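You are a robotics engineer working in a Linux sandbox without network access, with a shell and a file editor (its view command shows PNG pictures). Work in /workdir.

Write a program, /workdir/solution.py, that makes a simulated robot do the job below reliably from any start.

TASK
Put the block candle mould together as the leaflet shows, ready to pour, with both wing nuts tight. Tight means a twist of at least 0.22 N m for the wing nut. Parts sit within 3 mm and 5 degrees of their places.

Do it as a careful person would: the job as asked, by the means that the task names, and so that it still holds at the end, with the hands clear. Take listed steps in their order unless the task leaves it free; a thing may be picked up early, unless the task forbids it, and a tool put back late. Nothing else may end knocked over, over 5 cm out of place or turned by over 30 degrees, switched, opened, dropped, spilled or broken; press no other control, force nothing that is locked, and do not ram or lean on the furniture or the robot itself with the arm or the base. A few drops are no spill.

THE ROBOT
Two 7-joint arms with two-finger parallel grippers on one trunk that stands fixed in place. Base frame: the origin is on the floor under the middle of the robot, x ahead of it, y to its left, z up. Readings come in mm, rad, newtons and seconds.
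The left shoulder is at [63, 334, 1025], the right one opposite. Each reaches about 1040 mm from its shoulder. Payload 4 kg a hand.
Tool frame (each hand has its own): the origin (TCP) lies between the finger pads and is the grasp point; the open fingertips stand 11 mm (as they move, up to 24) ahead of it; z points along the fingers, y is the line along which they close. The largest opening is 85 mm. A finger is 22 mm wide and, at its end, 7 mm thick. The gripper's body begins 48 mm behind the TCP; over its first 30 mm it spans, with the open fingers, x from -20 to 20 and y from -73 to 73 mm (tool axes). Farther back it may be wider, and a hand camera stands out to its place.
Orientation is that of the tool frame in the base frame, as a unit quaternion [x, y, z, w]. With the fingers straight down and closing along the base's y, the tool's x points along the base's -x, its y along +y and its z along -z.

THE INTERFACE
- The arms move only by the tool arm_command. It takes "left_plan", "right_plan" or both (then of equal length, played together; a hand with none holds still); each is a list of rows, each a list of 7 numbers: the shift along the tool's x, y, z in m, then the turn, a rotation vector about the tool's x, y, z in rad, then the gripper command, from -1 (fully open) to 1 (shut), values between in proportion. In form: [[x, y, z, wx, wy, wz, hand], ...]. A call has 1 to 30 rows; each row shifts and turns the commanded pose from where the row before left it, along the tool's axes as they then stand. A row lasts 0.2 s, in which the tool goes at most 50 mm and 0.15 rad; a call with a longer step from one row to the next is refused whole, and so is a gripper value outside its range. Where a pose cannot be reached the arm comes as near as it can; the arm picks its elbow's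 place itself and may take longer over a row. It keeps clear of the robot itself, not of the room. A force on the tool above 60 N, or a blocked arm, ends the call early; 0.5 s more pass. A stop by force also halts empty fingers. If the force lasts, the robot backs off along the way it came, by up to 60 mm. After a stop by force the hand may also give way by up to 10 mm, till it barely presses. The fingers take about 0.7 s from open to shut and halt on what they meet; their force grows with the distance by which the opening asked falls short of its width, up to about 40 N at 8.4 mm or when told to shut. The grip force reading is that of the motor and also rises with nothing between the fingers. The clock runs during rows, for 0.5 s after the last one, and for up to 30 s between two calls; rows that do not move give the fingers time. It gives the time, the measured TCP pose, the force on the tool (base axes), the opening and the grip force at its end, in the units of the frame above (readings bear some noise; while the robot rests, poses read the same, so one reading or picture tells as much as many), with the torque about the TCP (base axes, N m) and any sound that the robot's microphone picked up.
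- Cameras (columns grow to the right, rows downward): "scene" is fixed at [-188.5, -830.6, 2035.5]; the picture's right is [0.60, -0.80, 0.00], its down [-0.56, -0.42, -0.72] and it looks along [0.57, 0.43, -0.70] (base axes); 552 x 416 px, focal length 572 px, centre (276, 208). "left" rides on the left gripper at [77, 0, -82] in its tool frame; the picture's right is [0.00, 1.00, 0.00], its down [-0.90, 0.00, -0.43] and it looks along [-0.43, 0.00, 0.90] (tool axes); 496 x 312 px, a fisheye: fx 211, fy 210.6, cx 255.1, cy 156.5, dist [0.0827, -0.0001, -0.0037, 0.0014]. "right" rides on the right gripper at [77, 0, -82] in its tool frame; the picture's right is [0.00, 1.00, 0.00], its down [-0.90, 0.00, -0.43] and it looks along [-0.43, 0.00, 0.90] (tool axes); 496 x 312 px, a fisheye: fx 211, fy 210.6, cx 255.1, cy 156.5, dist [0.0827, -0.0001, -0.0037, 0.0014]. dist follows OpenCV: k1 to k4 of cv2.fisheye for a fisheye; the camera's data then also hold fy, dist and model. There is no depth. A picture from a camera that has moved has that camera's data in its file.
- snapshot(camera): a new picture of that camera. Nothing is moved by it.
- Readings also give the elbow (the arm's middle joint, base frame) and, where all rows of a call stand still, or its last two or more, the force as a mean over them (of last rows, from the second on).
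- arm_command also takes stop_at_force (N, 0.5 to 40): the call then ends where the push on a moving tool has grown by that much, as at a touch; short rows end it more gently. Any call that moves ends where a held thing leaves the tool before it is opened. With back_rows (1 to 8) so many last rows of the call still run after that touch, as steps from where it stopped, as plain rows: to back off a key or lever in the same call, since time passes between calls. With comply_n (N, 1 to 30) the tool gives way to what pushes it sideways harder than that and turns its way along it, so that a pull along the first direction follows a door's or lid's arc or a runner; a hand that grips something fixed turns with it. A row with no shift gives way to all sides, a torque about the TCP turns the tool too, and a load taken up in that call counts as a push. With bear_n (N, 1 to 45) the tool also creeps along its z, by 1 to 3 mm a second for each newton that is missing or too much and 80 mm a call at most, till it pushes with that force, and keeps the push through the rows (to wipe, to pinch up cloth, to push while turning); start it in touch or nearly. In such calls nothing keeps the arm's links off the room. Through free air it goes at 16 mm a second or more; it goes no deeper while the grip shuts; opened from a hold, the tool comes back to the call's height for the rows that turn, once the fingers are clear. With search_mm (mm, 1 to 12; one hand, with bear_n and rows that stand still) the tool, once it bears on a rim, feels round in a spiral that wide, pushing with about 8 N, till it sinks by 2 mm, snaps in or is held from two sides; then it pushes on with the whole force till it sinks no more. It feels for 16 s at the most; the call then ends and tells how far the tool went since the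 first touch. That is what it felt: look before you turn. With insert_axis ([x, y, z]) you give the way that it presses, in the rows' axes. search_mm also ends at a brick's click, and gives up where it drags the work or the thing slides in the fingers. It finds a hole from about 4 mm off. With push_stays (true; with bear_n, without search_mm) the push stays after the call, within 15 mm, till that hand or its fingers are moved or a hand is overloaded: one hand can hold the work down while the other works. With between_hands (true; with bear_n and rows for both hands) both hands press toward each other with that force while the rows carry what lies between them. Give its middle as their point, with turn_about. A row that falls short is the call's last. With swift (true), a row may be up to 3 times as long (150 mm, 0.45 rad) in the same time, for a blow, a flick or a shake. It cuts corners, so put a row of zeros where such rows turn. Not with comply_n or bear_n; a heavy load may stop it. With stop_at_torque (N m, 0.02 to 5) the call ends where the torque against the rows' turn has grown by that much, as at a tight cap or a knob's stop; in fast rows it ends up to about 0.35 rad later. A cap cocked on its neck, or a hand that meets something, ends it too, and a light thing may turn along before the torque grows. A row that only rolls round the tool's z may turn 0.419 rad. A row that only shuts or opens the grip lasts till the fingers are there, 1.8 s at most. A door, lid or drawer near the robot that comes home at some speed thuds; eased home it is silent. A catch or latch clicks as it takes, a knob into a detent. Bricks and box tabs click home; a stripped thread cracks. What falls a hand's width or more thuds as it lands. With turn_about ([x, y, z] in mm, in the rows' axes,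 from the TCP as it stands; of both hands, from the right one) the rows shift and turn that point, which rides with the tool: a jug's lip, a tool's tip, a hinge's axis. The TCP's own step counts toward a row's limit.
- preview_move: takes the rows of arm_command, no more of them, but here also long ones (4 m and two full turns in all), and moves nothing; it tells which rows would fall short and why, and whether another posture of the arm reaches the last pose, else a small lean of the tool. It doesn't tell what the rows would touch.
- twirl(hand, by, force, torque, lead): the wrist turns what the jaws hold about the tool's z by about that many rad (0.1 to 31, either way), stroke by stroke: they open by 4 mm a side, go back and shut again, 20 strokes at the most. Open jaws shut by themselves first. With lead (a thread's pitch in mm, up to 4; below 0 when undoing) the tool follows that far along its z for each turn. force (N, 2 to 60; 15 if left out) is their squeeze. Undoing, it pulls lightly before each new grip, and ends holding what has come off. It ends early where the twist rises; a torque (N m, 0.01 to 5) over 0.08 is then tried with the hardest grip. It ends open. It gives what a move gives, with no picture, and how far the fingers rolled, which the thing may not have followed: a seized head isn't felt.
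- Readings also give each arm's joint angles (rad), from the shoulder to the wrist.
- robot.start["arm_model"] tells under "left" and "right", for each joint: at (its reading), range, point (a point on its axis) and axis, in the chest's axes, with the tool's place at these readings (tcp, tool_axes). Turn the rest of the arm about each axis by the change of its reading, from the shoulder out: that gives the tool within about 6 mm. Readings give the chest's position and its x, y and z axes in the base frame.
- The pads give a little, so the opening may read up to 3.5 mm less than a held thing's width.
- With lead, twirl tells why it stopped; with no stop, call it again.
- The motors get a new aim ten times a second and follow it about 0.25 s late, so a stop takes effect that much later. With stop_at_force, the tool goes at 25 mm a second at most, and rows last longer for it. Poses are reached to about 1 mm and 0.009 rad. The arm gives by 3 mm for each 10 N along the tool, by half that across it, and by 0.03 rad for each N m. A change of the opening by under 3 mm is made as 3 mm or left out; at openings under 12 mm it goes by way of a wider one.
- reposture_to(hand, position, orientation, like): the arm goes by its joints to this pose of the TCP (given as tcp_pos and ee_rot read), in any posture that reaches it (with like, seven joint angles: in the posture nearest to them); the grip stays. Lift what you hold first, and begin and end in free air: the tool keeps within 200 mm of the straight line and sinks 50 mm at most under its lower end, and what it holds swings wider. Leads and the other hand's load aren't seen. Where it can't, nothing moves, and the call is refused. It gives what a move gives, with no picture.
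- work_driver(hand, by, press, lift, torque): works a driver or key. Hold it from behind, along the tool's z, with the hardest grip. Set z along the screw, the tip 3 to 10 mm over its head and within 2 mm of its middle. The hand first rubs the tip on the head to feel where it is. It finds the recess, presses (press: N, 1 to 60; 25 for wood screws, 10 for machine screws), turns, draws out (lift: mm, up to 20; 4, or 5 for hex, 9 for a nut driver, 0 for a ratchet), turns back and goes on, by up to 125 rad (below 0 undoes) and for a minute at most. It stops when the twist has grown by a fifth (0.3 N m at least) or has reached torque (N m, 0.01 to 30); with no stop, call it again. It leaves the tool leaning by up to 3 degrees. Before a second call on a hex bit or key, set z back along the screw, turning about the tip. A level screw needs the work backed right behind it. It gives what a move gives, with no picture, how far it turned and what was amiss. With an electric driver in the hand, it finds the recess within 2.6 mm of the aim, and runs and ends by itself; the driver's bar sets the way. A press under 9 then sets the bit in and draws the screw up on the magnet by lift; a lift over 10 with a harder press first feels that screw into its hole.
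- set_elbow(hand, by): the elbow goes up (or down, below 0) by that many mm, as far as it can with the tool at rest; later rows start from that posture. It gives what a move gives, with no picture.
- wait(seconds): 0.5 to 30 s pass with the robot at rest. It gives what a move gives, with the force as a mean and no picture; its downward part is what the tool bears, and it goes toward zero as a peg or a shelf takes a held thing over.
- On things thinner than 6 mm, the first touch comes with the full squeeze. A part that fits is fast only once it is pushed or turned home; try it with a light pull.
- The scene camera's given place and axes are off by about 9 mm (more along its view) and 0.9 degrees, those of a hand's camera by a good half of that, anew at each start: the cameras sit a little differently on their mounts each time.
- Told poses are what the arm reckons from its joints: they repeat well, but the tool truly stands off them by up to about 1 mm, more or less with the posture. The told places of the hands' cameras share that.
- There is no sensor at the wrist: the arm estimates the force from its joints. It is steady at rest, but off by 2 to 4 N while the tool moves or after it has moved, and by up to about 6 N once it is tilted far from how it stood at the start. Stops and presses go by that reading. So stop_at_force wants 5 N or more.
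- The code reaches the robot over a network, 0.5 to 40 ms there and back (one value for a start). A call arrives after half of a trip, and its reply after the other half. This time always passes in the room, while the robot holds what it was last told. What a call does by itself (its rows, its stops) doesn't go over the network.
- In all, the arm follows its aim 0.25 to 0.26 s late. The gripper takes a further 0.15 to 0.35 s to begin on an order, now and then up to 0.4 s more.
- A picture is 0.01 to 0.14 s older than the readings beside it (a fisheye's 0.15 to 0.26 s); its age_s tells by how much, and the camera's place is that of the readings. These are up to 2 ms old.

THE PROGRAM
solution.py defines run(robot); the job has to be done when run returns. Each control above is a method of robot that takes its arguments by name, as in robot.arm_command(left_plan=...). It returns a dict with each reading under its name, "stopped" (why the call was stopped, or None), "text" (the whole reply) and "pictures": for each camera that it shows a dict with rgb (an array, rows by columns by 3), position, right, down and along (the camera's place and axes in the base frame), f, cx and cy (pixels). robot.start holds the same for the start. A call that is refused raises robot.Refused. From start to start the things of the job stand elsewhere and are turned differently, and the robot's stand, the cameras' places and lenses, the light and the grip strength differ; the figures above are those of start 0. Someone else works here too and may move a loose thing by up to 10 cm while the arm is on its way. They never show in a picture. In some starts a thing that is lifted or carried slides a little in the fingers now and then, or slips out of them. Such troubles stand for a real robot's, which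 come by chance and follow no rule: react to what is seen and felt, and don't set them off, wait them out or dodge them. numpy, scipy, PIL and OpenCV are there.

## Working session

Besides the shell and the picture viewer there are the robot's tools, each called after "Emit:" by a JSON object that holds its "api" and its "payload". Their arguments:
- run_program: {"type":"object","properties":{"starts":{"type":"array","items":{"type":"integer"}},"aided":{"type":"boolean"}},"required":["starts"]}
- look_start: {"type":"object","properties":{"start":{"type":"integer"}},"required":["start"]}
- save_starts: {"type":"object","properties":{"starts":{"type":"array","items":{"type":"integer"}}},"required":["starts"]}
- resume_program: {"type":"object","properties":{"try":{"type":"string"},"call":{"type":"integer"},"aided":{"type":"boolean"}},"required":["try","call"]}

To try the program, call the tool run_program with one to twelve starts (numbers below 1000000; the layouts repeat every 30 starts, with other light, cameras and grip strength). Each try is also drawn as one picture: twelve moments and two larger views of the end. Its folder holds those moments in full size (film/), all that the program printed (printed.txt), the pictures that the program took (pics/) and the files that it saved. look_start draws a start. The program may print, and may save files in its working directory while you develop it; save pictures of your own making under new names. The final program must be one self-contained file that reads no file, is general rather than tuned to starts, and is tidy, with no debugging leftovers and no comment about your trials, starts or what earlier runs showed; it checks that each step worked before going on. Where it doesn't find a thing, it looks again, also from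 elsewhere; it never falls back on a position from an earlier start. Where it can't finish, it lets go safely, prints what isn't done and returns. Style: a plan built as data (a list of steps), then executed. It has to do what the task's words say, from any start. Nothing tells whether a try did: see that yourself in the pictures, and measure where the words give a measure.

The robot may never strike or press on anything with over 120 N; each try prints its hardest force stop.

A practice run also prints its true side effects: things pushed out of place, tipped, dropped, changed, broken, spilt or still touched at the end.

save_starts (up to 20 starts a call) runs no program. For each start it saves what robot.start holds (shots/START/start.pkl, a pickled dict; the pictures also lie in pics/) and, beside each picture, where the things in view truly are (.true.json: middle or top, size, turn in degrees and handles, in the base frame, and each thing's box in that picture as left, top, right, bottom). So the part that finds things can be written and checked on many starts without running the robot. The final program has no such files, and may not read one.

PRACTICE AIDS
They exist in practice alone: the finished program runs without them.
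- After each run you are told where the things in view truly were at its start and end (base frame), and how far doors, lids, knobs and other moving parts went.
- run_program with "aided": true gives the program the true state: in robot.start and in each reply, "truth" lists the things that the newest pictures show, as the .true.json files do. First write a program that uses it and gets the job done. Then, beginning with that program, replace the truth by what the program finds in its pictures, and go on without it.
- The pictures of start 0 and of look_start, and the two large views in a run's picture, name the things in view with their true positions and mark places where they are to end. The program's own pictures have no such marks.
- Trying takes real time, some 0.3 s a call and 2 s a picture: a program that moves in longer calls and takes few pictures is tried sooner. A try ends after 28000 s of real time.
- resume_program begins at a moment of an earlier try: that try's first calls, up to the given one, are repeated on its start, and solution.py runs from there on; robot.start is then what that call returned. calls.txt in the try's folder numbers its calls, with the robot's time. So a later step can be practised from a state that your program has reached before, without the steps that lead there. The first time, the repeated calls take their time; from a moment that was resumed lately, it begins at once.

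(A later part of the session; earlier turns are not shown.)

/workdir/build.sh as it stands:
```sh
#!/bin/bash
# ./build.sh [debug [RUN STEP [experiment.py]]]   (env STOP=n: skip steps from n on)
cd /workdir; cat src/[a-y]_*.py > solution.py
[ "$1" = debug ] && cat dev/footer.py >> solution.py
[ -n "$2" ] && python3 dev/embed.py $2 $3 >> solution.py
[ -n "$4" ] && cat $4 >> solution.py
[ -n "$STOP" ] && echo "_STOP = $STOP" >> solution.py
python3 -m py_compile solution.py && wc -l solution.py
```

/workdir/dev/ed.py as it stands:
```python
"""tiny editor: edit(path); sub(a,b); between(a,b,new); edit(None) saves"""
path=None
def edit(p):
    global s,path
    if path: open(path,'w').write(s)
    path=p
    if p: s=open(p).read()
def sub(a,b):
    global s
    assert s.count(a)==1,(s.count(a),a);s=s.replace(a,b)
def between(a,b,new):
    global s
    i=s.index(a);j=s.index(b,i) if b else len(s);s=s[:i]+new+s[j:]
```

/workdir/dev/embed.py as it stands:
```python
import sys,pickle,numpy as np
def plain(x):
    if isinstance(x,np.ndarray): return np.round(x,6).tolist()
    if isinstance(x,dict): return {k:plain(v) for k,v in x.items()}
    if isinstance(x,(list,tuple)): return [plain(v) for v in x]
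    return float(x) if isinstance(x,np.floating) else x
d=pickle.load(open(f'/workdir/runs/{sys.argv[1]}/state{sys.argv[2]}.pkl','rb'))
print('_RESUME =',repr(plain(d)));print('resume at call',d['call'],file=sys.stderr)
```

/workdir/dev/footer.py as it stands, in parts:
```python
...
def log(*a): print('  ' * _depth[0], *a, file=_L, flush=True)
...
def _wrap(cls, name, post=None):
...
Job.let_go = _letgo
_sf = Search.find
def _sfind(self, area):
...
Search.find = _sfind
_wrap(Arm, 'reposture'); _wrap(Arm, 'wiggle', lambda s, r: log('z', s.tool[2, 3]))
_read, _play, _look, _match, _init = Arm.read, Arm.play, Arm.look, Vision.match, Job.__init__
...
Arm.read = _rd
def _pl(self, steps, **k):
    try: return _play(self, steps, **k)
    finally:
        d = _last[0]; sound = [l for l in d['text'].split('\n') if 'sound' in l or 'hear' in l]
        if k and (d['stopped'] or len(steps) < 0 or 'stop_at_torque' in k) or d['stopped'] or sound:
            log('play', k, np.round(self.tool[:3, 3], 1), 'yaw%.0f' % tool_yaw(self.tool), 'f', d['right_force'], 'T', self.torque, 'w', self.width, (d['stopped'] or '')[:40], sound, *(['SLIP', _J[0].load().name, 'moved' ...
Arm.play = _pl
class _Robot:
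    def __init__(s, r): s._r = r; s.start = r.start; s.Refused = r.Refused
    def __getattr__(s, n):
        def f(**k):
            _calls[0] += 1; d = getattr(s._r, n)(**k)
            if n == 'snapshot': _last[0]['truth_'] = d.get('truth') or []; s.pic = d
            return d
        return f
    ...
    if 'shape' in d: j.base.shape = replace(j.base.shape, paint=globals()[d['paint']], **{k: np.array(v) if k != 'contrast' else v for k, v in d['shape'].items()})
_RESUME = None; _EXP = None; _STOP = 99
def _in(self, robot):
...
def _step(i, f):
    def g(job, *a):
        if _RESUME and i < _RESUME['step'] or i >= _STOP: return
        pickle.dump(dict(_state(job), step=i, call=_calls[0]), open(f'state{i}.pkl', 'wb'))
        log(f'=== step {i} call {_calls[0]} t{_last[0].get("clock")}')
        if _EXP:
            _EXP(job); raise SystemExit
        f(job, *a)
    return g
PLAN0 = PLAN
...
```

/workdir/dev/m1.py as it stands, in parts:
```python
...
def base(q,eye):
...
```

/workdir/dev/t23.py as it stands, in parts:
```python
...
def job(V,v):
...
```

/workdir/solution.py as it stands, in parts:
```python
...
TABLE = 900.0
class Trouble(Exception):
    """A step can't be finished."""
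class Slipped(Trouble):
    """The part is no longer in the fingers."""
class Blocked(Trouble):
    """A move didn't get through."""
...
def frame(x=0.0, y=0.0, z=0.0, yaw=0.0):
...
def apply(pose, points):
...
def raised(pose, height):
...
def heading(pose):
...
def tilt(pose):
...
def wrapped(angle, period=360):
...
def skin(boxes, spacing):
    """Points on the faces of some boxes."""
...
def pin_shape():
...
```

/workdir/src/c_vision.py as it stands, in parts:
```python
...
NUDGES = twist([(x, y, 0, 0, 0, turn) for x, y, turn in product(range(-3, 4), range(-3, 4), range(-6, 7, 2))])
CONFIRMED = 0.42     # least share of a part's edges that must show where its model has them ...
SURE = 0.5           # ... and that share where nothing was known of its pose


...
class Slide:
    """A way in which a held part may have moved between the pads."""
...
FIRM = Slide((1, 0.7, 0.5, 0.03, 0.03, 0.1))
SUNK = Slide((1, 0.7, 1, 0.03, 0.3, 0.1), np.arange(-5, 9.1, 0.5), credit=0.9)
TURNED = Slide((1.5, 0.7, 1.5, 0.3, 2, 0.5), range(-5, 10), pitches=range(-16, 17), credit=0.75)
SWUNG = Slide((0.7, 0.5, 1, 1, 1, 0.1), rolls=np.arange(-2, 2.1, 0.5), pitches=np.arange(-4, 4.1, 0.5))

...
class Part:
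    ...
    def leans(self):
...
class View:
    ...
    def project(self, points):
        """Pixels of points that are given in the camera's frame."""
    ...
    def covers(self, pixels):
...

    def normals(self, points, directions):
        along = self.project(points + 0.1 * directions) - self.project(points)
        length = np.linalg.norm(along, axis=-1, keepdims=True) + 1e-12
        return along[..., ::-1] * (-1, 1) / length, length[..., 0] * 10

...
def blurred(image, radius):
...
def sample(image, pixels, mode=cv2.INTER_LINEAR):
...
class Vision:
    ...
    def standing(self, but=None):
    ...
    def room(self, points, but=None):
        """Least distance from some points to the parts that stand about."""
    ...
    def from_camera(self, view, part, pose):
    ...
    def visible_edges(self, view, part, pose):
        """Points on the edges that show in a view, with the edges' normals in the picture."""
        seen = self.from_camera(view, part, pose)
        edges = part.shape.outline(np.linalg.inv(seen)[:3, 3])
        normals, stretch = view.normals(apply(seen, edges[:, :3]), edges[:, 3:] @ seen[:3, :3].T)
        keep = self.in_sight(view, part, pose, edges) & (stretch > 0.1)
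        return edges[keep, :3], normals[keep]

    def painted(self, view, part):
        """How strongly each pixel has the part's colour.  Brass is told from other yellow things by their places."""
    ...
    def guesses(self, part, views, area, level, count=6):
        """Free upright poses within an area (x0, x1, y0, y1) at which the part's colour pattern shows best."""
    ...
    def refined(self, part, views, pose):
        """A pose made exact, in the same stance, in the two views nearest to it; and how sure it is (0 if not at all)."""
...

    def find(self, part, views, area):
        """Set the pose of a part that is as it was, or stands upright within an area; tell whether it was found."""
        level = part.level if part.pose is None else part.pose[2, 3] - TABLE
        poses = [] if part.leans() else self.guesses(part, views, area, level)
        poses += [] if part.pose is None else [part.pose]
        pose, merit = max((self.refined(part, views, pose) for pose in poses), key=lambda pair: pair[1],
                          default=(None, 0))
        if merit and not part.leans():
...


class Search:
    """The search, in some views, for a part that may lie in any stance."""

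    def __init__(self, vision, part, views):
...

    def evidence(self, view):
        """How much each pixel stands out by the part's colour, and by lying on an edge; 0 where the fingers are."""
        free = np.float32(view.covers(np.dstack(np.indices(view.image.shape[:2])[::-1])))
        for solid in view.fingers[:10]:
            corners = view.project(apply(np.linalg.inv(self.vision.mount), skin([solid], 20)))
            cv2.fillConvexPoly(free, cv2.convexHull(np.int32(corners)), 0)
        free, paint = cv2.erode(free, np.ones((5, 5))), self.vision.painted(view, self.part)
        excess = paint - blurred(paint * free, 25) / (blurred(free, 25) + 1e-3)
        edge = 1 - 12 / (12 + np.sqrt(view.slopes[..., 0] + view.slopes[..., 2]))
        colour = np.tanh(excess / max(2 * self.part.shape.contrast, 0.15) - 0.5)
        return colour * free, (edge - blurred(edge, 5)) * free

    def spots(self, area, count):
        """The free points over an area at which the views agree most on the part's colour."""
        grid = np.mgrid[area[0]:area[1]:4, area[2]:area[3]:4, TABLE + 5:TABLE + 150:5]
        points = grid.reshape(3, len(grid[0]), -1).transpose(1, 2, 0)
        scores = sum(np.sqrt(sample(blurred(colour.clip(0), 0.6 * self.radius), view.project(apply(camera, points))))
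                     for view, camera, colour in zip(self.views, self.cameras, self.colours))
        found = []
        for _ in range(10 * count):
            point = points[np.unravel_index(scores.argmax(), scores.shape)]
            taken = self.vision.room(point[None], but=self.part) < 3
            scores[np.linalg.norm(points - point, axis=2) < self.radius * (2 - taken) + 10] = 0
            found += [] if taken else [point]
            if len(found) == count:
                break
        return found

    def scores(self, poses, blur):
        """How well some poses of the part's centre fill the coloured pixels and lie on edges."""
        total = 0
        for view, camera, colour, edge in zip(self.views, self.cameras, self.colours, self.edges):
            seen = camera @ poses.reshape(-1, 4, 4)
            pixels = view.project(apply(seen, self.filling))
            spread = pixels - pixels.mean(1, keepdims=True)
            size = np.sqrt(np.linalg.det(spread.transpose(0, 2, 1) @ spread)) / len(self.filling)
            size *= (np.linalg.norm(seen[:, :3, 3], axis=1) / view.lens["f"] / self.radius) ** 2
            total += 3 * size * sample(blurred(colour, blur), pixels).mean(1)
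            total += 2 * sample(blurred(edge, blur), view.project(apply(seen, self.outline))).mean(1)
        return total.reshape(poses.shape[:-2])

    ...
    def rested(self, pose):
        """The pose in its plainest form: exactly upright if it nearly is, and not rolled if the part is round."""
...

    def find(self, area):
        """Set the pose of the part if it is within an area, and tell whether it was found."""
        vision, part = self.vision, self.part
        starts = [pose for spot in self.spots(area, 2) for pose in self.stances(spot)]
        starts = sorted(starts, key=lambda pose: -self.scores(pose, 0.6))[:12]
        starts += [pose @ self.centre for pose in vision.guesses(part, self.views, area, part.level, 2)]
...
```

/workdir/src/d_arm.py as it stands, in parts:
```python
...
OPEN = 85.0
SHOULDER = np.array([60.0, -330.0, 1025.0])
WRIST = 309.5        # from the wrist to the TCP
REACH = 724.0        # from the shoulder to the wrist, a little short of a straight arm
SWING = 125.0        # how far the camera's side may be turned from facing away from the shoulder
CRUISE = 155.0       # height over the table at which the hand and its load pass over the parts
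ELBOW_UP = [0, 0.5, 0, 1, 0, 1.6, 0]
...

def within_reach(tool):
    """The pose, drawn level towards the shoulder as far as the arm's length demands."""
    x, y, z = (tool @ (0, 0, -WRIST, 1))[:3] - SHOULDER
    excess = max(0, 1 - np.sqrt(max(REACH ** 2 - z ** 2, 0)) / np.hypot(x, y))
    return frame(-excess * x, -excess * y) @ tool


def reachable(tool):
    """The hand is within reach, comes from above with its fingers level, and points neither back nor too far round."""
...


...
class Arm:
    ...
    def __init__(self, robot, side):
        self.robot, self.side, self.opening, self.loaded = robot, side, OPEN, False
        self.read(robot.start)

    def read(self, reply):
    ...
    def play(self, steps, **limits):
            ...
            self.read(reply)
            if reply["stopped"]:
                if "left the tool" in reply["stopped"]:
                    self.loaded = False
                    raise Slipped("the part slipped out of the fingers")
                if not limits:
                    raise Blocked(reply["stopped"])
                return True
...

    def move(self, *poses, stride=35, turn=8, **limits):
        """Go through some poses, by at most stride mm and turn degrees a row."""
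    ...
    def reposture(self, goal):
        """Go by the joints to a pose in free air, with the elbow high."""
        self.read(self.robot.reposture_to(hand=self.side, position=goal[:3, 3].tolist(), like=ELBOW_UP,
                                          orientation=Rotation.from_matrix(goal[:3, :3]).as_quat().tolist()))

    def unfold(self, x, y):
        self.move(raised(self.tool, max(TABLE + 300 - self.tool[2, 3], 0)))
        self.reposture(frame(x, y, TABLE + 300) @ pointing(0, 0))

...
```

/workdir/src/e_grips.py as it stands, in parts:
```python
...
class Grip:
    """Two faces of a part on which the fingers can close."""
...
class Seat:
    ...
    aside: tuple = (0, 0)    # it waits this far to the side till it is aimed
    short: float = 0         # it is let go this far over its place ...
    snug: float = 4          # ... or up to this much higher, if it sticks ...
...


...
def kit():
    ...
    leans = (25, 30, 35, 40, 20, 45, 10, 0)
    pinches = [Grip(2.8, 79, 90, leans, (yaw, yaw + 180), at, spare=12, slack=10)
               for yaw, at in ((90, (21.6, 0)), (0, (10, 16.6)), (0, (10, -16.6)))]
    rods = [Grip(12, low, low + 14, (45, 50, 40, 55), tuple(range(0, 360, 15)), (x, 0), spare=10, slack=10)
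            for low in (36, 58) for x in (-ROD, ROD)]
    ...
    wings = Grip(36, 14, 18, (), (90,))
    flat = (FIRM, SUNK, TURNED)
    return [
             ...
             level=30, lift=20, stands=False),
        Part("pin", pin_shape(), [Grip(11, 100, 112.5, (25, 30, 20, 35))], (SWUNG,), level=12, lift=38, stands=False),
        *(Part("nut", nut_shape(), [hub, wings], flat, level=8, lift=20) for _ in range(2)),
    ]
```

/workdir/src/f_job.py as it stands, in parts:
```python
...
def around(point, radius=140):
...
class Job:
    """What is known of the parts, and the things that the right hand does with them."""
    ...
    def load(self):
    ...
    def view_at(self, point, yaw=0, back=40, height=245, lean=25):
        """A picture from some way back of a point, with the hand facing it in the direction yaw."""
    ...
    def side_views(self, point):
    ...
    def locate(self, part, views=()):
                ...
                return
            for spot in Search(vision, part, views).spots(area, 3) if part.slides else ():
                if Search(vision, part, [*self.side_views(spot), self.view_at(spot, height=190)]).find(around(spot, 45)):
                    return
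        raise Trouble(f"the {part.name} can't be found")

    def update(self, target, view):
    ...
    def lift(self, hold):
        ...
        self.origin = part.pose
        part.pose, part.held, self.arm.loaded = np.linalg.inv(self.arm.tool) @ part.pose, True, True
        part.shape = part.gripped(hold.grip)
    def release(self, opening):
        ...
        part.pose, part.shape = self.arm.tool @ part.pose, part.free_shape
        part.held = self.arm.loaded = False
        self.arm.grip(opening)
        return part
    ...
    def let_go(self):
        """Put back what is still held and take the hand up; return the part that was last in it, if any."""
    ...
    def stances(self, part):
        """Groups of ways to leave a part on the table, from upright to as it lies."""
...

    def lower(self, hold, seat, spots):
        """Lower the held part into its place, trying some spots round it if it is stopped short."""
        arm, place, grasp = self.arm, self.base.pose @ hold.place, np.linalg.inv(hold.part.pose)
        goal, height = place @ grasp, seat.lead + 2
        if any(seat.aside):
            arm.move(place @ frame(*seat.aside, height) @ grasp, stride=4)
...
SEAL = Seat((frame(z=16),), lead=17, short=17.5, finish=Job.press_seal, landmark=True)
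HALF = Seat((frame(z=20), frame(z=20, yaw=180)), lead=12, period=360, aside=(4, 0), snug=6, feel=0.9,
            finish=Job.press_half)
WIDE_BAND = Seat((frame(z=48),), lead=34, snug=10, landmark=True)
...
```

```bash
cd /workdir && cp -r src dev/src_030 && cat > /tmp/e.py <<'EOF'
from ed import *
edit('src/c_vision.py')
sub('''CONFIRMED = 0.42     # least share of a part's edges that must show where its model has them ...
SURE = 0.5           # ... and that share where nothing was known of its pose
''','''CONFIRMED = 0.42     # least share of a part's edges that must show where its model has them, ...
LIKELY = 0.5         # ... that share where nothing was known of its pose, ...
SURE = 0.64          # ... and the share at which a search goes no further
''')
sub('''SWUNG = Slide((0.7, 0.5, 1, 1, 1, 0.1), rolls=np.arange(-2, 2.1, 0.5), pitches=np.arange(-4, 4.1, 0.5))''',
'''SWUNG = Slide((0.7, 0.5, 1, 1, 1, 0.1), rolls=np.arange(-2, 2.1, 0.5), pitches=np.arange(-4, 4.1, 0.5), credit=0.85)''')
sub('''    def normals(self, points, directions):''','''    def silhouette(self, pose, solid):
        """Which pixels lie on or next to a box that has some pose in the camera's frame."""
        points, mask = apply(pose, skin([solid], 20)), np.zeros(self.image.shape[:2], np.uint8)
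        points = points[points[:, 2] > 0.2 * np.linalg.norm(points, axis=1)]
        if len(points):
            cv2.fillConvexPoly(mask, cv2.convexHull(np.int32(self.project(points))), 1)
        return cv2.dilate(mask, np.ones((5, 5))) > 0

    def normals(self, points, directions):''')
between('''    def evidence(self, view):''','''    def scores(self, poses, blur):''','''    def evidence(self, view):
        """How much each pixel stands out by the part's colour, and by lying on an edge; 0 where that can't tell."""
        vision, scale = self.vision, max(2 * self.part.shape.contrast, 0.15)
        free = view.covers(np.dstack(np.indices(view.image.shape[:2])[::-1]))
        for solid in view.fingers[:10]:
            free &= ~view.silhouette(np.linalg.inv(vision.mount), solid)
        paint, bare, known = vision.painted(view, self.part), free.copy(), np.zeros(free.shape, np.float32)
        for other in vision.standing(self.part):
            for solid in other.shape.solids:
                mask = free & view.silhouette(vision.from_camera(view, other, other.pose), solid)
                if mask.any():
                    known[mask], bare[mask] = known[mask].clip(np.percentile(paint[mask], 75)), False
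        table = blurred(paint * bare, 25) / (blurred(bare, 25) + 1e-3)
        colour = np.tanh((paint - np.maximum(table, known)) / scale - 0.5)
        alike = ((known - np.median(paint[bare])) / (2 * scale)).clip(0, 1)
        edge = 1 - 12 / (12 + np.sqrt(view.slopes[..., 0] + view.slopes[..., 2]))
        return np.maximum(colour, colour * (1 - alike)) * free, (edge - blurred(edge, 5)) * free

    def spots(self, area, count):
        """The free points over an area at which the views agree most on the part's colour."""
        grid = np.mgrid[area[0]:area[1]:4, area[2]:area[3]:4, TABLE + 5:TABLE + 150:5]
        points = grid.reshape(3, len(grid[0]), -1).transpose(1, 2, 0)
        scores = sum(np.sqrt(sample(blurred(colour.clip(0), 0.6 * self.radius), view.project(apply(camera, points))))
                     for view, camera, colour in zip(self.views, self.cameras, self.colours))
        found = []
        for _ in range(10 * count):
            point = points[np.unravel_index(scores.argmax(), scores.shape)]
            taken = self.vision.room(point[None], but=self.part) < 3
            scores[np.linalg.norm(points - point, axis=2) < self.radius * (2 - taken) + 10] = 0
            found += [] if taken else [point]
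            if len(found) == count:
                break
        return found

    def leads(self, area):
        """Points that are worth a closer look: where the part seems to stand upright, and where its colour shows."""
        pose = self.vision.upright(self.part, self.views, area, self.part.level)
        return ([] if pose is None else [(pose @ self.centre)[:3, 3]]) + self.spots(area, 3)

''')
between('''    def find(self, area):
        """Set the pose of the part if it is within an area''',None,'''    def best(self, area):
        """The part's likeliest pose within an area, and the share of its edges that the pictures confirm."""
        vision, part = self.vision, self.part
        starts = [pose for spot in self.spots(area, 2) for pose in self.stances(spot)]
        starts = sorted(starts, key=lambda pose: -self.scores(pose, 0.6))[:12]
        starts += [pose @ self.centre for pose in vision.guesses(part, self.views, area, part.level, 2)]
        pose, merit = max(map(self.fitted, starts), key=lambda pair: pair[1], default=(None, 0))
        return (self.rested(pose), vision.match(part, self.views, pose)) if merit else (None, 0)
''')
between('''    def find(self, part, views, area):''','''

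class Search:''','''    def surest(self, part, views, poses):
        """The surest of some poses, made exact; None if the pictures confirm none of them."""
        pose, merit = max((self.refined(part, views, pose) for pose in poses), key=lambda pair: pair[1],
                          default=(None, 0))
        return pose if merit else None

    def find(self, part, views, area):
        """Set the pose of a part that is as it was, or stands upright within an area; tell whether it was found."""
        level = part.level if part.pose is None else part.pose[2, 3] - TABLE
        poses = [] if part.leans() else self.guesses(part, views, area, level)
        pose = self.surest(part, views, poses + ([] if part.pose is None else [part.pose]))
        if pose is None:
            return False
        if not part.leans():
            turn = heading(pose) - (-90 if part.pose is None else heading(part.pose))
            pose = pose @ frame(yaw=wrapped(turn, part.shape.period) - turn)
            if part.shape.period == 360:
                pose = max((pose @ frame(yaw=yaw) for yaw in (0, 90, 180, 270)),
                           key=lambda turned: self.match(part, views, turned))
        part.pose = pose
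        return True
''')
sub('''        pose = self.vision.upright(self.part, self.views, area, self.part.level)
''','''        vision, part = self.vision, self.part
        pose = vision.surest(part, self.views, vision.guesses(part, self.views, area, part.level))
''')
sub('''(stretch > 0.1)''','''(stretch * np.linalg.norm(points, axis=1) > 0.2 * view.lens["f"])''')
sub('''        normals, stretch = view.normals(apply(seen, edges[:, :3]), edges[:, 3:] @ seen[:3, :3].T)
''','''        points = apply(seen, edges[:, :3])
        normals, stretch = view.normals(points, edges[:, 3:] @ seen[:3, :3].T)
''')
edit('src/d_arm.py')
sub('''SWING = 125.0 ''','''NEAR = 340.0         # least level distance between the two, lest the arm has to swing round
SWING = 125.0 ''')
between('''def within_reach(tool):''','''def reachable(tool):''','''def within_reach(tool):
    """The pose, shifted level towards or away from the shoulder as far as the arm demands."""
    x, y, z = (tool @ (0, 0, -WRIST, 1))[:3] - SHOULDER
    excess = 1 - np.clip(np.hypot(x, y), NEAR, np.sqrt(max(REACH ** 2 - z ** 2, NEAR ** 2))) / np.hypot(x, y)
    return frame(-excess * x, -excess * y) @ tool


''')
sub('''        self.robot, self.side, self.opening, self.loaded = robot, side, OPEN, False
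''','''        self.robot, self.side, self.opening = robot, side, OPEN
        self.loaded = 0                        # the width of what is lifted, if anything is
''')
sub('''            if reply["stopped"]:
                if "left the tool" in reply["stopped"]:
                    self.loaded = False
                    raise Slipped("the part slipped out of the fingers")
                if not limits:
''','''            if "left the tool" in (reply["stopped"] or "") or self.width < min(self.loaded - 1.5, self.opening + 1):
                self.loaded = 0
                raise Slipped("the part slipped out of the fingers")
            if reply["stopped"]:
                if not limits:
''')
sub('''        self.read(self.robot.reposture_to(hand=self.side, position=goal[:3, 3].tolist(), like=ELBOW_UP,
                                          orientation=Rotation.from_matrix(goal[:3, :3]).as_quat().tolist()))
''','''        try:
            self.read(self.robot.reposture_to(hand=self.side, position=goal[:3, 3].tolist(), like=ELBOW_UP,
                                              orientation=Rotation.from_matrix(goal[:3, :3]).as_quat().tolist()))
        except self.robot.Refused as refusal:
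            raise Blocked("the arm can't get where it has to go") from refusal
''')
edit('src/e_grips.py')
sub('''    short: float = 0         # it is let go''','''    ledge: float = 0         # there it touches down at this height, to tell how far it has sunk in the fingers
    short: float = 0         # it is let go''')
sub('''    pinches = [Grip(2.8, 79, 90, leans, (yaw, yaw + 180), at, spare=12, slack=10)
               for yaw, at in ((90, (21.6, 0)), (0, (10, 16.6)), (0, (10, -16.6)))]
''','''    pinches = [Grip(2.8, 72, 90, (10, 5, 15, 0), (90, 270), (21.6, 0), spare=12, slack=10)]
    pinches += [Grip(2.8, 79, 90, leans, (yaw, yaw + 180), at, spare=12, slack=10)
                for yaw, at in ((90, (21.6, 0)), (0, (10, 16.6)), (0, (10, -16.6)))]
''')
sub('''        Part("pin", pin_shape(), [Grip(11, 100, 112.5, (25, 30, 20, 35))], (SWUNG,), level=12, lift=38, stands=False),''',
'''        Part("pin", pin_shape(), [head, shaft], (FIRM, SWUNG), level=12, lift=38, stands=False),''')
sub('''    flat = (FIRM, SUNK, TURNED)''','''    head, shaft = Grip(11, 100, 112.5, (5, 10, 15, 20, 25, 30, 35)), Grip(3, 58, 62, ())
    flat = (FIRM, SUNK, TURNED)''')
edit('src/f_job.py')
sub('''            for spot in Search(vision, part, views).spots(area, 3) if part.slides else ():
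                if Search(vision, part, [*self.side_views(spot), self.view_at(spot, height=190)]).find(around(spot, 45)):
                    return
        raise Trouble(f"the {part.name} can't be found")
''','''            if part.slides and self.inspect(part, Search(vision, part, views).leads(area)):
                return
        raise Trouble(f"the {part.name} can't be found")

    def inspect(self, part, spots):
        """Look closely at some spots till a part is surely found, else take the likeliest; False if none is likely."""
        found, best = None, LIKELY
        for spot in spots:
            views = [*self.side_views(spot), self.view_at(spot, height=190)]
            pose, match = Search(self.vision, part, views).best(around(spot, 45))
            if match > best:
                found, best = pose, match
            if best > SURE:
                break
        if found is not None:
            part.pose = found
        return found is not None
''')
sub('''part.pose, part.held, self.arm.loaded = np.linalg.inv(self.arm.tool) @ part.pose, True, True''',
    '''part.pose, part.held, self.arm.loaded = np.linalg.inv(self.arm.tool) @ part.pose, True, self.arm.width''')
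sub('''        part.held = self.arm.loaded = False
''','''        part.held, self.arm.loaded = False, 0
''')
sub('''    def lower(self, hold, seat, spots):
        """Lower the held part into its place, trying some spots round it if it is stopped short."""
        arm, place, grasp = self.arm, self.base.pose @ hold.place, np.linalg.inv(hold.part.pose)
        goal, height = place @ grasp, seat.lead + 2
''','''    def touch_down(self, pose):
        """Lower the held part till it touches, as it should at some pose, and so learn how deep it hangs."""
        arm, part = self.arm, self.load()
        goal = pose @ np.linalg.inv(part.pose)
        if arm.move(raised(goal, -4), stride=2, stop_at_force=6):
            part.pose = np.linalg.inv(arm.tool) @ raised(arm.tool, (goal - arm.tool)[2, 3]) @ part.pose

    def lower(self, hold, seat, spots):
        """Lower the held part into its place, trying some spots round it if it is stopped short."""
        if seat.ledge:
            self.touch_down(self.base.pose @ hold.place @ frame(*seat.aside, seat.ledge))
        arm, place, grasp = self.arm, self.base.pose @ hold.place, np.linalg.inv(hold.part.pose)
        goal, height = place @ grasp, seat.lead + 2
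''')
sub('''lead=12, period=360, aside=(4, 0), snug=6, feel=0.9,
            finish=Job.press_half)''','''lead=12, period=360, aside=(8, 0), ledge=7.6, snug=6, feel=0.9,
            finish=Job.press_half)''')
edit('dev/footer.py')
between('''_sf = Search.find''','''_wrap(Arm, 'reposture')''','''_sf = Search.best
def _sfind(self, area):
    pose, m = _sf(self, area); p = self.part
    log('search', p.name, 'm%.2f' % m, np.round([(area[0] + area[1]) / 2, (area[2] + area[3]) / 2]), *([np.round(apply(pose, [p.shape.middle])[0], 1), 'tilt %.0f' % tilt(pose)] if m else []),
        [(t['centre'], t['tilt']) for t in _last[0].get('truth_', []) if p.name.split()[0] in t['name'] and 'yaw' in t])
    return pose, m
Search.best = _sfind
_td = Job.touch_down
def _touch(self, pose):
    a = self.load().pose; _td(self, pose); log('sunk %.1f' % (self.arm.tool @ (a - self.load().pose))[2, 3])
Job.touch_down = _touch
_INJECT = []; _due = [None]; _lift = Job.lift; _rng = [None]
def _lifted(self, hold):
    _lift(self, hold); _due[0] = None
    if _rng[0] is None: _rng[0] = np.random.default_rng(int(abs(self.base.pose[0, 3]) * 1000))
    if hold.part.name in _INJECT:
        _INJECT.remove(hold.part.name); _due[0] = int(_rng[0].integers(5, 24))
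Job.lift = _lifted
''')
sub('''def _pl(self, steps, **k):
    try: return _play(self, steps, **k)
''','''def _pl(self, steps, **k):
    if _due[0] is not None and self.loaded:
        if len(steps) < _due[0] and not k: _due[0] -= len(steps)
        else:
            n, o, w, _due[0] = _due[0], self.opening, self.width, None
            if not k: _play(self, steps[:n])
            log('INJECT', _J[0].load().name, 'moved', np.round((self.tool @ _J[0].load().pose - _J[0].origin)[:3, 3]))
            self.loaded = 0
            for self.opening in (min(w + 12, 85), o):
                try: _play(self, [np.zeros(6)])
                except Slipped: pass
            raise Slipped('injected')
    try: return _play(self, steps, **k)
''')
sub('''_RESUME = None; _EXP = None; _STOP = 99''','''_RESUME = None; _EXP = None; _STOP = 99; _ONLY = None''')
sub('''or i >= _STOP: return''','''or i >= _STOP or _ONLY and i > 1 and i not in _ONLY: return''')
edit('build.sh')
sub('''python3 -m py_compile''','''[ -n "$ONLY" ] && echo "_ONLY = [$ONLY]" >> solution.py
[ -n "$INJECT" ] && echo "_INJECT += '$INJECT'.split(',')" >> solution.py
python3 -m py_compile''')
edit(None)
EOF
PYTHONPATH=dev python3 /tmp/e.py && ./build.sh debug && cat dev/t5.py dev/t7.py dev/t22.py dev/t23.py
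```

```text
1794 solution.py
"""planner on the 30 layouts, from the truth"""
import sys,time;sys.path.insert(0,'/workdir/dev')
from off import *
from kin import truth
N={'base':'mould base','leaflet':'leaflet','rack':'fittings rack','seal':'mould seal','wide band':'wide clamp band','narrow band':'narrow clamp band','half':'mould half','bridge':'mould bridge','funnel':'filling funnel','nut':'wing nut','pin':'wick pin'}
def layout(s):
    T=list(truth(s));parts=kit()
    for p in parts:
        c=[t for t in T if t['name']==N[p.name]]
        if c: T.remove(c[0]);p.pose=tpose(c[0])
    return parts
if __name__=='__main__':
  for s in range(int(sys.argv[1]),30,int(sys.argv[2])):
    t0=time.time();parts=layout(s)
    V=Vision(parts);base=parts[0];filled=[];out=[]
    for st in PLAN[2:]:
        if len(st)<3:
            d=[np.hypot(*((base.pose@frame(x))[:2,3]-SHOULDER[:2])) for x in (-ROD,ROD)]
            if max(d)>634:
                x=(-ROD,ROD)[int(np.argmax(d))];hs=[h for h in holds(base) if h.grip.at[0]==x and h.turn==0]
                for h in hs: h.cost+=cramp(V,h,base.pose,h.grip.spare,0)
                h=min(hs,key=lambda h:h.cost);out.append(f'DRAG{np.round(d)} {h.cost:.0f}');base.pose=frame(631-max(d))@base.pose
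            continue
        n,seat=st[2:]
        c=[p for p in parts if p.name==n and p.pose is not None]
        if not c: out.append('-');continue
        free=[q for q in seat.places if not any(np.allclose(q,f) for f in filled)]
        pl=[q@frame(yaw=t) for q in free for t in turns(seat.period)]
        h=best_hold(V,c,base.pose,pl,seat.lead-seat.short+5,seat.short+seat.drops)
        if h is None: out.append(n.upper()+'!!');parts.remove(c[0]);filled.append(free[0]);base.shape=base.shape.joined(c[0].shape,free[0],False);continue
        out.append(f'{n[:3]} g{list(h.part.grips).index(h.grip)} l{180-tilt(h.tool):.0f} c{h.cost:.0f}')
        filled.append(min(free,key=lambda o:np.abs(o-h.place).sum()));parts.remove(h.part);base.shape=base.shape.joined(h.part.shape,h.place,False)
    print(s,'|'.join(out),round(time.time()-t0,1),flush=True)
"""survey test on saved overviews"""
import sys,time,re;sys.path.insert(0,'/workdir/dev')
from sv import *
from t5 import N
runs=sorted(r.split('/')[-1] for r in glob.glob('runs/'+sys.argv[1]+'_*'))[int(sys.argv[2])::2]
for run in runs:
    t0=time.time();V0,_=scene(run,11);sv=[scene(run,k)[1] for k in range(1,6)]
    T=truths(sv);K=kit();V=Vision(K);V.mount=V0.mount;K[0].pose=V0.parts[0].pose;out=[]
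    for p in K[1:]:
        ok=V.find(p,sv,WORKSPACE)
        if not ok: out.append(p.name.upper()+'!!');continue
        e=err(p,p.pose,T,N[p.name]) if N[p.name] in T else [99]*4
        near=sorted(sv,key=lambda view: np.hypot(*(view.tool @ V.mount - p.pose)[:2, 3]))[:2]
        out.append('%s %.1f/%.0f m%.2f'%(p.name[:4],np.hypot(*e[:2]),e[3] if p.shape.period>1 else 0,V.match(p,near,p.pose))+(' c%.1f'%V.colour(p,near,p.pose) if p.name in('rack','leaflet') else ''))
    print(run,'|'.join(out),'%.0fs'%(time.time()-t0),flush=True)
"""Search on the induced drops: t22.py names [up]"""
import sys,time;sys.path.insert(0,'/workdir/dev')
from drops import *
from t5 import N
K={p.name:p for p in kit()};ims=[]
for d in D:
    t=d['truth']
    if not t or t['centre'][2]<900 or d['name'].split()[0] not in sys.argv[1].split(',') or (t['tilt']<=3)!=('up' in sys.argv): continue
    V,v=scene(d['run'],d['n']);views=[v]+[scene(d['run'],d['n']+k)[1] for k in (1,2)]
    part=[p for p in V.parts if p.name==d['name'] and p.pose is None][-1]
    for p in V.parts: p.shape=K[p.name].shape
    V.parts.append(replace(K['rack'],pose=[tpose(u) for k in range(1,6) for u in scene(d['run'],k)[1].truth if u['name']=='fittings rack' and 'yaw' in u][0]))
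    t0=time.time();ok=Search(V,part,views).find(around(t['centre'],45));o=''
    if ok:
        e=np.linalg.norm(apply(part.pose,[C[part.name]])[0]-t['centre']);a=min(abs(tilt(part.pose)-t['tilt']),abs(180-tilt(part.pose)-t['tilt']) if part.reversible else 999)
        o='e%.1f/%.0f m%.2f %s'%(e,a,V.match(part,views,part.pose),'BAD' if e>3.5 or a>8 else '')
    print(d['run'][9:],d['n'],d['name'][:6],'t%d'%t['tilt'],'z%d'%t['centre'][2],ok,o,'%.0fs'%(time.time()-t0),flush=True)
"""sight_load and gap of the present source on the views of an earlier run"""
import sys,time,re;sys.path.insert(0,'/workdir/dev')
from drops import *
K={p.name:p for p in kit()};E={}
class A: pass
def job(V,v):
    j=Job.__new__(Job);j.vision=V;j.base=V.parts[0];j.arm=A();j.arm.width=v.d['w'];j.arm.tool=v.tool;return j
def true(v,name,c):
    T=[t for t in v.truth if name.split()[0] in t['name'] and 'yaw' in t]
    return min(T,key=lambda t:np.linalg.norm(t['centre']-c)) if T else None
SEAT={s[2]:s[3] for s in PLAN if len(s)>2}
for f in sorted(glob.glob(f'runs/{sys.argv[1]}_*/log.txt'))[int(sys.argv[2])::2]:
    run=f.split('/')[1];L=open(f).read()
    for m in re.finditer(r'>aim (\D+?) w.*?\n\s*view (\d+)',L):
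        name,n=m[1],int(m[2]);pose=None
        for k in (0,1):
            V,v=scene(run,n+k);p=[p for p in V.parts if p.held]
            if not p: break
            p=p[0]
            if name!='seal': p.shape=K[name].shape
            if pose is not None: p.pose=pose
            ok=job(V,v).sight_load(v,p.slides[:1] if k else p.slides);pose=p.pose
            w=v.tool@p.pose;c=apply(w,[C[name]])[0];t=true(v,name,c)
            if t: E.setdefault((name,k),[]).append((*(c-t['centre']),tilt(w)-t['tilt'],ok))
            if name=='pin': print(run,n+k,ok,c-t['centre'],'tilt %.1f true %d'%(tilt(w),t['tilt']),'m%.2f'%V.match(p,[v],p.pose))
    for m in re.finditer(r'>gap (\D+?) w.*?\n\s*view (\d+).*\n\s*view (\d+)',L):
        name=m[1]
        if name!='seal': continue
        V,v=scene(run,m[2]);v2=scene(run,m[3])[1];p=[p for p in V.parts if p.name==name][0];p.shape=K[name].shape;j=job(V,v)
        j.rise=lambda:0;j.arm.grip=lambda o:0;j.side_views=lambda q:[v,v2]
        g=j.gap(Hold(p,None,0,None,np.linalg.inv(j.base.pose)@p.pose),SEAT[name]);t=true(v,name,p.pose[:3,3])
        print(run,m[2],name,'gap %.1f'%g,'z %.1f tilt %.1f'%(p.pose[2,3],tilt(p.pose)),t['foot_top_z'],t['tilt'])
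for k,e in E.items(): e=np.array(e,float);print(k,len(e),'mean',e.mean(0),'max',abs(e).max(0))
```

```bash
cd /workdir && (python3 dev/t5.py 0 2 > /tmp/a0.txt & python3 dev/t5.py 1 2 > /tmp/a1.txt; wait; cat /tmp/a0.txt /tmp/a1.txt | sort -n | sed 's/|bri[^|]*//; s/|nut[^|]*//g' | cut -c1-170)
```

```text
0 sea g0 l35 c10|hal g0 l10 c8|hal g1 l40 c11|wid g0 l40 c3|nar g0 l40 c1|pin g0 l15 c2|fun g0 l20 c0 1.9
1 sea g0 l40 c7|hal g0 l10 c7|hal g1 l40 c11|wid g0 l40 c3|nar g0 l40 c1|pin g0 l10 c1|fun g0 l20 c0 1.7
2 sea g0 l35 c6|hal g1 l35 c10|hal g1 l40 c11|wid g0 l40 c3|nar g0 l40 c0|DRAG[644. 647.] 14|pin g0 l10 c1|fun g0 l20 c0 2.6
3 sea g0 l40 c5|hal g0 l10 c7|hal g1 l40 c10|wid g0 l40 c3|nar g0 l40 c0|pin g0 l15 c2|fun g0 l20 c0 1.3
4 sea g0 l40 c5|hal g0 l10 c7|hal g1 l40 c10|wid g0 l40 c3|nar g0 l40 c1|pin g0 l10 c1|fun g0 l20 c0 1.3
5 sea g0 l40 c5|hal g0 l10 c7|hal g1 l40 c10|wid g0 l40 c3|nar g0 l40 c1|pin g0 l20 c3|fun g0 l20 c0 1.7
6 sea g0 l40 c5|hal g0 l10 c7|hal g1 l40 c11|wid g0 l40 c3|nar g0 l40 c2|pin g0 l5 c0|fun g0 l20 c0 1.4
7 sea g0 l40 c5|hal g0 l10 c7|hal g1 l40 c11|wid g0 l40 c3|nar g0 l40 c0|pin g0 l10 c1|fun g0 l20 c0 1.3
8 sea g0 l40 c5|hal g0 l10 c7|hal g1 l40 c10|wid g0 l40 c3|nar g0 l40 c0|pin g0 l5 c0|fun g0 l20 c0 1.6
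9 sea g0 l40 c5|hal g1 l35 c9|hal g1 l40 c11|wid g0 l40 c3|nar g0 l40 c1|pin g0 l10 c1|fun g0 l20 c0 1.7
10 sea g0 l40 c5|hal g1 l35 c9|hal g1 l40 c11|wid g0 l40 c3|nar g0 l40 c1|pin g0 l10 c1|fun g0 l20 c0 1.4
11 sea g0 l40 c9|hal g0 l10 c7|hal g1 l40 c10|wid g0 l40 c3|nar g0 l40 c2|pin g0 l10 c1|fun g0 l20 c0 1.7
12 sea g0 l40 c6|hal g1 l35 c9|hal g1 l40 c11|wid g0 l40 c3|nar g0 l40 c1|pin g0 l15 c2|fun g0 l20 c1 1.7
13 sea g0 l40 c6|hal g0 l5 c7|hal g1 l40 c11|wid g0 l40 c3|nar g0 l40 c2|DRAG[677. 634.] 13|pin g0 l10 c1|fun g0 l20 c0 3.4
14 sea g1 l0 c17|hal g0 l10 c7|hal g1 l40 c10|wid g0 l40 c3|nar g0 l40 c1|pin g0 l10 c1|fun g0 l20 c0 1.4
15 sea g0 l40 c6|hal g0 l5 c7|hal g1 l40 c10|wid g0 l40 c3|nar g0 l40 c1|pin g0 l5 c0|fun g0 l20 c0 1.9
16 sea g0 l40 c6|hal g0 l5 c7|hal g1 l40 c10|wid g0 l40 c3|nar g0 l40 c1|pin g0 l5 c0|fun g0 l20 c0 2.0
17 sea g0 l40 c6|hal g0 l10 c7|hal g1 l40 c11|wid g0 l40 c4|nar g0 l40 c1|pin g0 l10 c1|fun g0 l20 c0 1.4
18 sea g1 l0 c17|hal g0 l10 c7|hal g1 l40 c11|wid g0 l40 c3|nar g0 l40 c1|pin g0 l15 c2|fun g0 l20 c0 1.5
19 sea g0 l40 c5|hal g0 l10 c7|hal g1 l40 c10|wid g0 l40 c3|nar g0 l40 c2|pin g0 l10 c2|fun g0 l20 c1 1.6
20 sea g0 l40 c10|hal g1 l35 c10|hal g1 l40 c11|wid g0 l40 c3|nar g0 l40 c1|pin g0 l10 c1|fun g0 l20 c0 1.5
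21 sea g1 l0 c17|hal g0 l5 c7|hal g1 l40 c11|wid g0 l40 c2|nar g0 l40 c1|pin g0 l5 c0|fun g0 l20 c0 2.0
22 SEAL!!|hal g0 l5 c8|hal g1 l40 c11|wid g0 l40 c3|nar g0 l40 c1|pin g0 l10 c1|fun g0 l20 c0 1.4
23 sea g1 l0 c17|hal g0 l10 c7|hal g1 l40 c11|wid g0 l40 c3|nar g0 l40 c1|pin g0 l15 c2|fun g0 l20 c0 1.7
24 sea g0 l40 c5|hal g0 l10 c7|hal g1 l40 c11|wid g0 l40 c4|nar g0 l40 c1|pin g0 l10 c2|fun g0 l20 c0 1.2
25 sea g0 l40 c5|hal g0 l10 c7|hal g1 l40 c10|wid g0 l40 c3|nar g0 l40 c2|pin g0 l10 c1|fun g0 l20 c0 1.5
26 sea g0 l45 c7|hal g0 l10 c7|hal g1 l40 c11|wid g0 l40 c4|nar g0 l40 c1|pin g0 l10 c1|fun g0 l20 c0 1.8
27 sea g0 l40 c5|hal g0 l10 c7|hal g1 l40 c12|wid g0 l40 c3|nar g0 l40 c1|pin g0 l15 c2|fun g0 l20 c0 1.4
28 sea g0 l40 c10|hal g0 l10 c7|hal g1 l40 c10|wid g0 l40 c3|nar g0 l40 c1|pin g0 l5 c0|fun g0 l20 c0 1.8
29 sea g1 l0 c16|hal g0 l10 c8|hal g1 l40 c11|wid g0 l40 c3|nar g0 l40 c1|pin g0 l10 c1|fun g0 l20 c0 1.8
```

```bash
cd /workdir && cat > /tmp/e.py <<'EOF'
from ed import *
edit('dev/footer.py')
sub('''        f(job, *a)
    return g''','''        try: f(job, *a)
        except Trouble as e:
            if not _ONLY or i < 2: raise
            print('FAILED', i, e); log('FAILED', i, e); job.let_go()
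    return g''')
edit(None)
EOF
PYTHONPATH=dev python3 /tmp/e.py && ONLY=2,3,4 INJECT=half ./build.sh debug; (python3 dev/t23.py 030 0 > /tmp/a0.txt & python3 dev/t23.py 030 1 > /tmp/a1.txt; wait; cat /tmp/a0.txt /tmp/a1.txt | grep -v seal\ gap | cut -c1-150)
```

```text
1799 solution.py
030_start13 89 True [-0.83 -0.84 -0.13] tilt 0.9 true 1 m0.87
030_start13 90 True [ 0.16 -0.48 -0.06] tilt 0.1 true 1 m0.80
030_start13 91 True [-0.61 -0.41 -0.45] tilt 0.2 true 1 m0.88
030_start13 92 True [-0.63 -0.85  0.04] tilt 0.1 true 1 m0.80
030_start16 76 True [-0.57  0.01 -0.2 ] tilt 0.6 true 1 m0.83
030_start16 77 True [-0.23 -0.26 -0.26] tilt 0.5 true 1 m0.76
030_start16 78 True [-0.31 -0.96 -0.49] tilt 0.4 true 1 m0.94
030_start16 79 True [-0.3  -0.86 -0.24] tilt 0.6 true 1 m0.91
030_start19 79 True [-0.17  0.07 -0.26] tilt 0.3 true 0 m0.78
030_start19 80 True [ 0.31 -0.55 -0.59] tilt 3.0 true 3 m0.78
030_start19 83 True [-7.34  4.6  -0.41] tilt 0.0 true 9 m0.68
030_start19 84 True [-7.29  3.96  0.09] tilt 2.9 true 9 m0.61
030_start22 98 True [-0.16  0.25  0.02] tilt 0.4 true 1 m0.75
030_start22 99 True [ 0.01  0.13 -0.08] tilt 0.3 true 0 m0.83
030_start5 71 True [-1.7   0.29  0.2 ] tilt 0.2 true 1 m0.83
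030_start5 72 True [-1.74 -0.68  0.27] tilt 0.2 true 1 m0.76
030_start5 74 True [-2.8   0.21  0.45] tilt 0.3 true 2 m0.85
030_start5 75 True [-2.57 -0.12 -0.39] tilt 0.3 true 3 m0.74
('seal', 0) 6 mean [-0.28  0.03  0.33  0.19  1.  ] max [0.82 1.31 2.1  0.37 1.  ]
('seal', 1) 6 mean [-0.41  0.    0.47 -0.13  1.  ] max [1.21 1.57 1.94 0.73 1.  ]
('half', 0) 12 mean [-0.09 -0.05  0.71  0.24  1.  ] max [1.27 1.04 5.32 0.46 1.  ]
('half', 1) 12 mean [-0.47 -0.13  0.72 -0.02  1.  ] max [2.16 1.36 5.23 0.8  1.  ]
('wide band', 0) 8 mean [-0.31 -0.29  0.8  -1.13  1.  ] max [1.4  0.83 1.34 3.88 1.  ]
('wide band', 1) 8 mean [-0.01 -0.16  0.85 -1.14  1.  ] max [1.02 0.56 1.8  3.82 1.  ]
('narrow band', 0) 9 mean [-0.39 -0.43  0.81 -0.38  1.  ] max [1.13 1.09 2.04 3.7  1.  ]
('narrow band', 1) 9 mean [-0.49 -0.15  0.83 -0.29  1.  ] max [1.03 0.97 2.51 2.76 1.  ]
('bridge', 0) 5 mean [-0.09 -0.06  0.5   0.25  1.  ] max [0.72 1.11 1.06 0.35 1.  ]
('bridge', 1) 5 mean [-0.31 -0.05  0.53  0.27  1.  ] max [1.44 1.15 0.86 0.38 1.  ]
('nut', 0) 10 mean [-0.4  -0.25  0.66 -0.49  1.  ] max [1.21 0.87 4.9  1.72 1.  ]
('nut', 1) 10 mean [-0.34 -0.35  0.7  -0.28  1.  ] max [2.06 0.93 4.54 1.82 1.  ]
('pin', 0) 9 mean [-1.61  0.36 -0.14 -1.52  1.  ] max [7.34 4.6  0.49 8.99 1.  ]
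('pin', 1) 9 mean [-1.36  0.03 -0.13 -1.34  1.  ] max [7.29 3.96 0.59 6.11 1.  ]
('funnel', 0) 6 mean [-0.69 -0.58  1.44 -0.52  1.  ] max [1.47 1.13 2.21 0.86 1.  ]
('funnel', 1) 6 mean [-0.56 -0.37  2.04 -0.42  1.  ] max [1.12 0.94 2.98 0.89 1.  ]
030_start15 71 True [0.91 0.48 0.23] tilt 0.9 true 1 m0.86
030_start15 72 True [ 0.75 -0.08  0.08] tilt 0.2 true 1 m0.94
030_start17 73 True [-0.08 -0.69 -0.14] tilt 0.6 true 1 m0.89
030_start17 74 True [-0.61 -0.66  0.19] tilt 0.1 true 0 m0.83
030_start20 82 True [-0.38  0.2   0.22] tilt 0.2 true 1 m0.91
030_start20 83 True [0.45 0.91 2.35] tilt 0.3 true 1 m0.76
('seal', 0) 6 mean [0.4  0.21 1.   0.24 1.  ] max [1.11 1.14 2.78 0.46 1.  ]
('seal', 1) 6 mean [0.56 0.35 1.72 0.17 1.  ] max [1.53 0.83 3.8  0.51 1.  ]
('half', 0) 16 mean [-1.39 -6.8  28.04 -1.06  0.81] max [ 11.43  40.19 134.76  14.56   1.  ]
('half', 1) 15 mean [-1.51 -7.09 29.76 -0.98  0.8 ] max [ 11.41  40.21 134.76  14.56   1.  ]
('wide band', 0) 3 mean [0.32 0.5  1.51 0.19 1.  ] max [0.83 0.91 1.89 0.22 1.  ]
('wide band', 1) 3 mean [0.67 0.43 2.05 0.25 1.  ] max [1.4  0.82 3.17 0.42 1.  ]
('narrow band', 0) 3 mean [0.45 0.26 0.62 0.45 1.  ] max [1.22 0.44 1.1  0.7  1.  ]
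('narrow band', 1) 3 mean [0.23 0.13 0.88 0.17 1.  ] max [0.54 0.54 1.39 0.36 1.  ]
('bridge', 0) 3 mean [0.36 0.21 1.15 0.3  1.  ] max [0.68 1.12 1.46 0.34 1.  ]
('bridge', 1) 3 mean [0.24 0.04 1.28 0.18 1.  ] max [0.39 1.76 1.62 0.23 1.  ]
('nut', 0) 6 mean [ 0.7  -0.03  1.42  0.09  1.  ] max [1.46 0.74 4.9  0.59 1.  ]
('nut', 1) 6 mean [ 0.61  0.21  1.68 -0.24  1.  ] max [1.58 0.67 4.29 0.89 1.  ]
('pin', 0) 3 mean [ 0.15  0.    0.1  -0.42  1.  ] max [0.91 0.69 0.23 0.77 1.  ]
('pin', 1) 3 mean [ 0.2   0.06  0.87 -0.43  1.  ] max [0.75 0.91 2.35 0.75 1.  ]
('funnel', 0) 3 mean [0.69 0.25 0.39 0.28 1.  ] max [1.23 0.54 0.89 0.46 1.  ]
('funnel', 1) 3 mean [0.41 0.28 0.37 0.14 1.  ] max [0.52 0.38 0.47 0.32 1.  ]
```

```bash
cd /workdir && sed -i 's/pitches=np.arange(-4, 4.1, 0.5), credit=0.85/pitches=np.arange(-10, 10.1, 0.5), credit=0.85/' src/c_vision.py && ONLY=2,3,4 INJECT=half ./build.sh debug
```

```text
1799 solution.py
```

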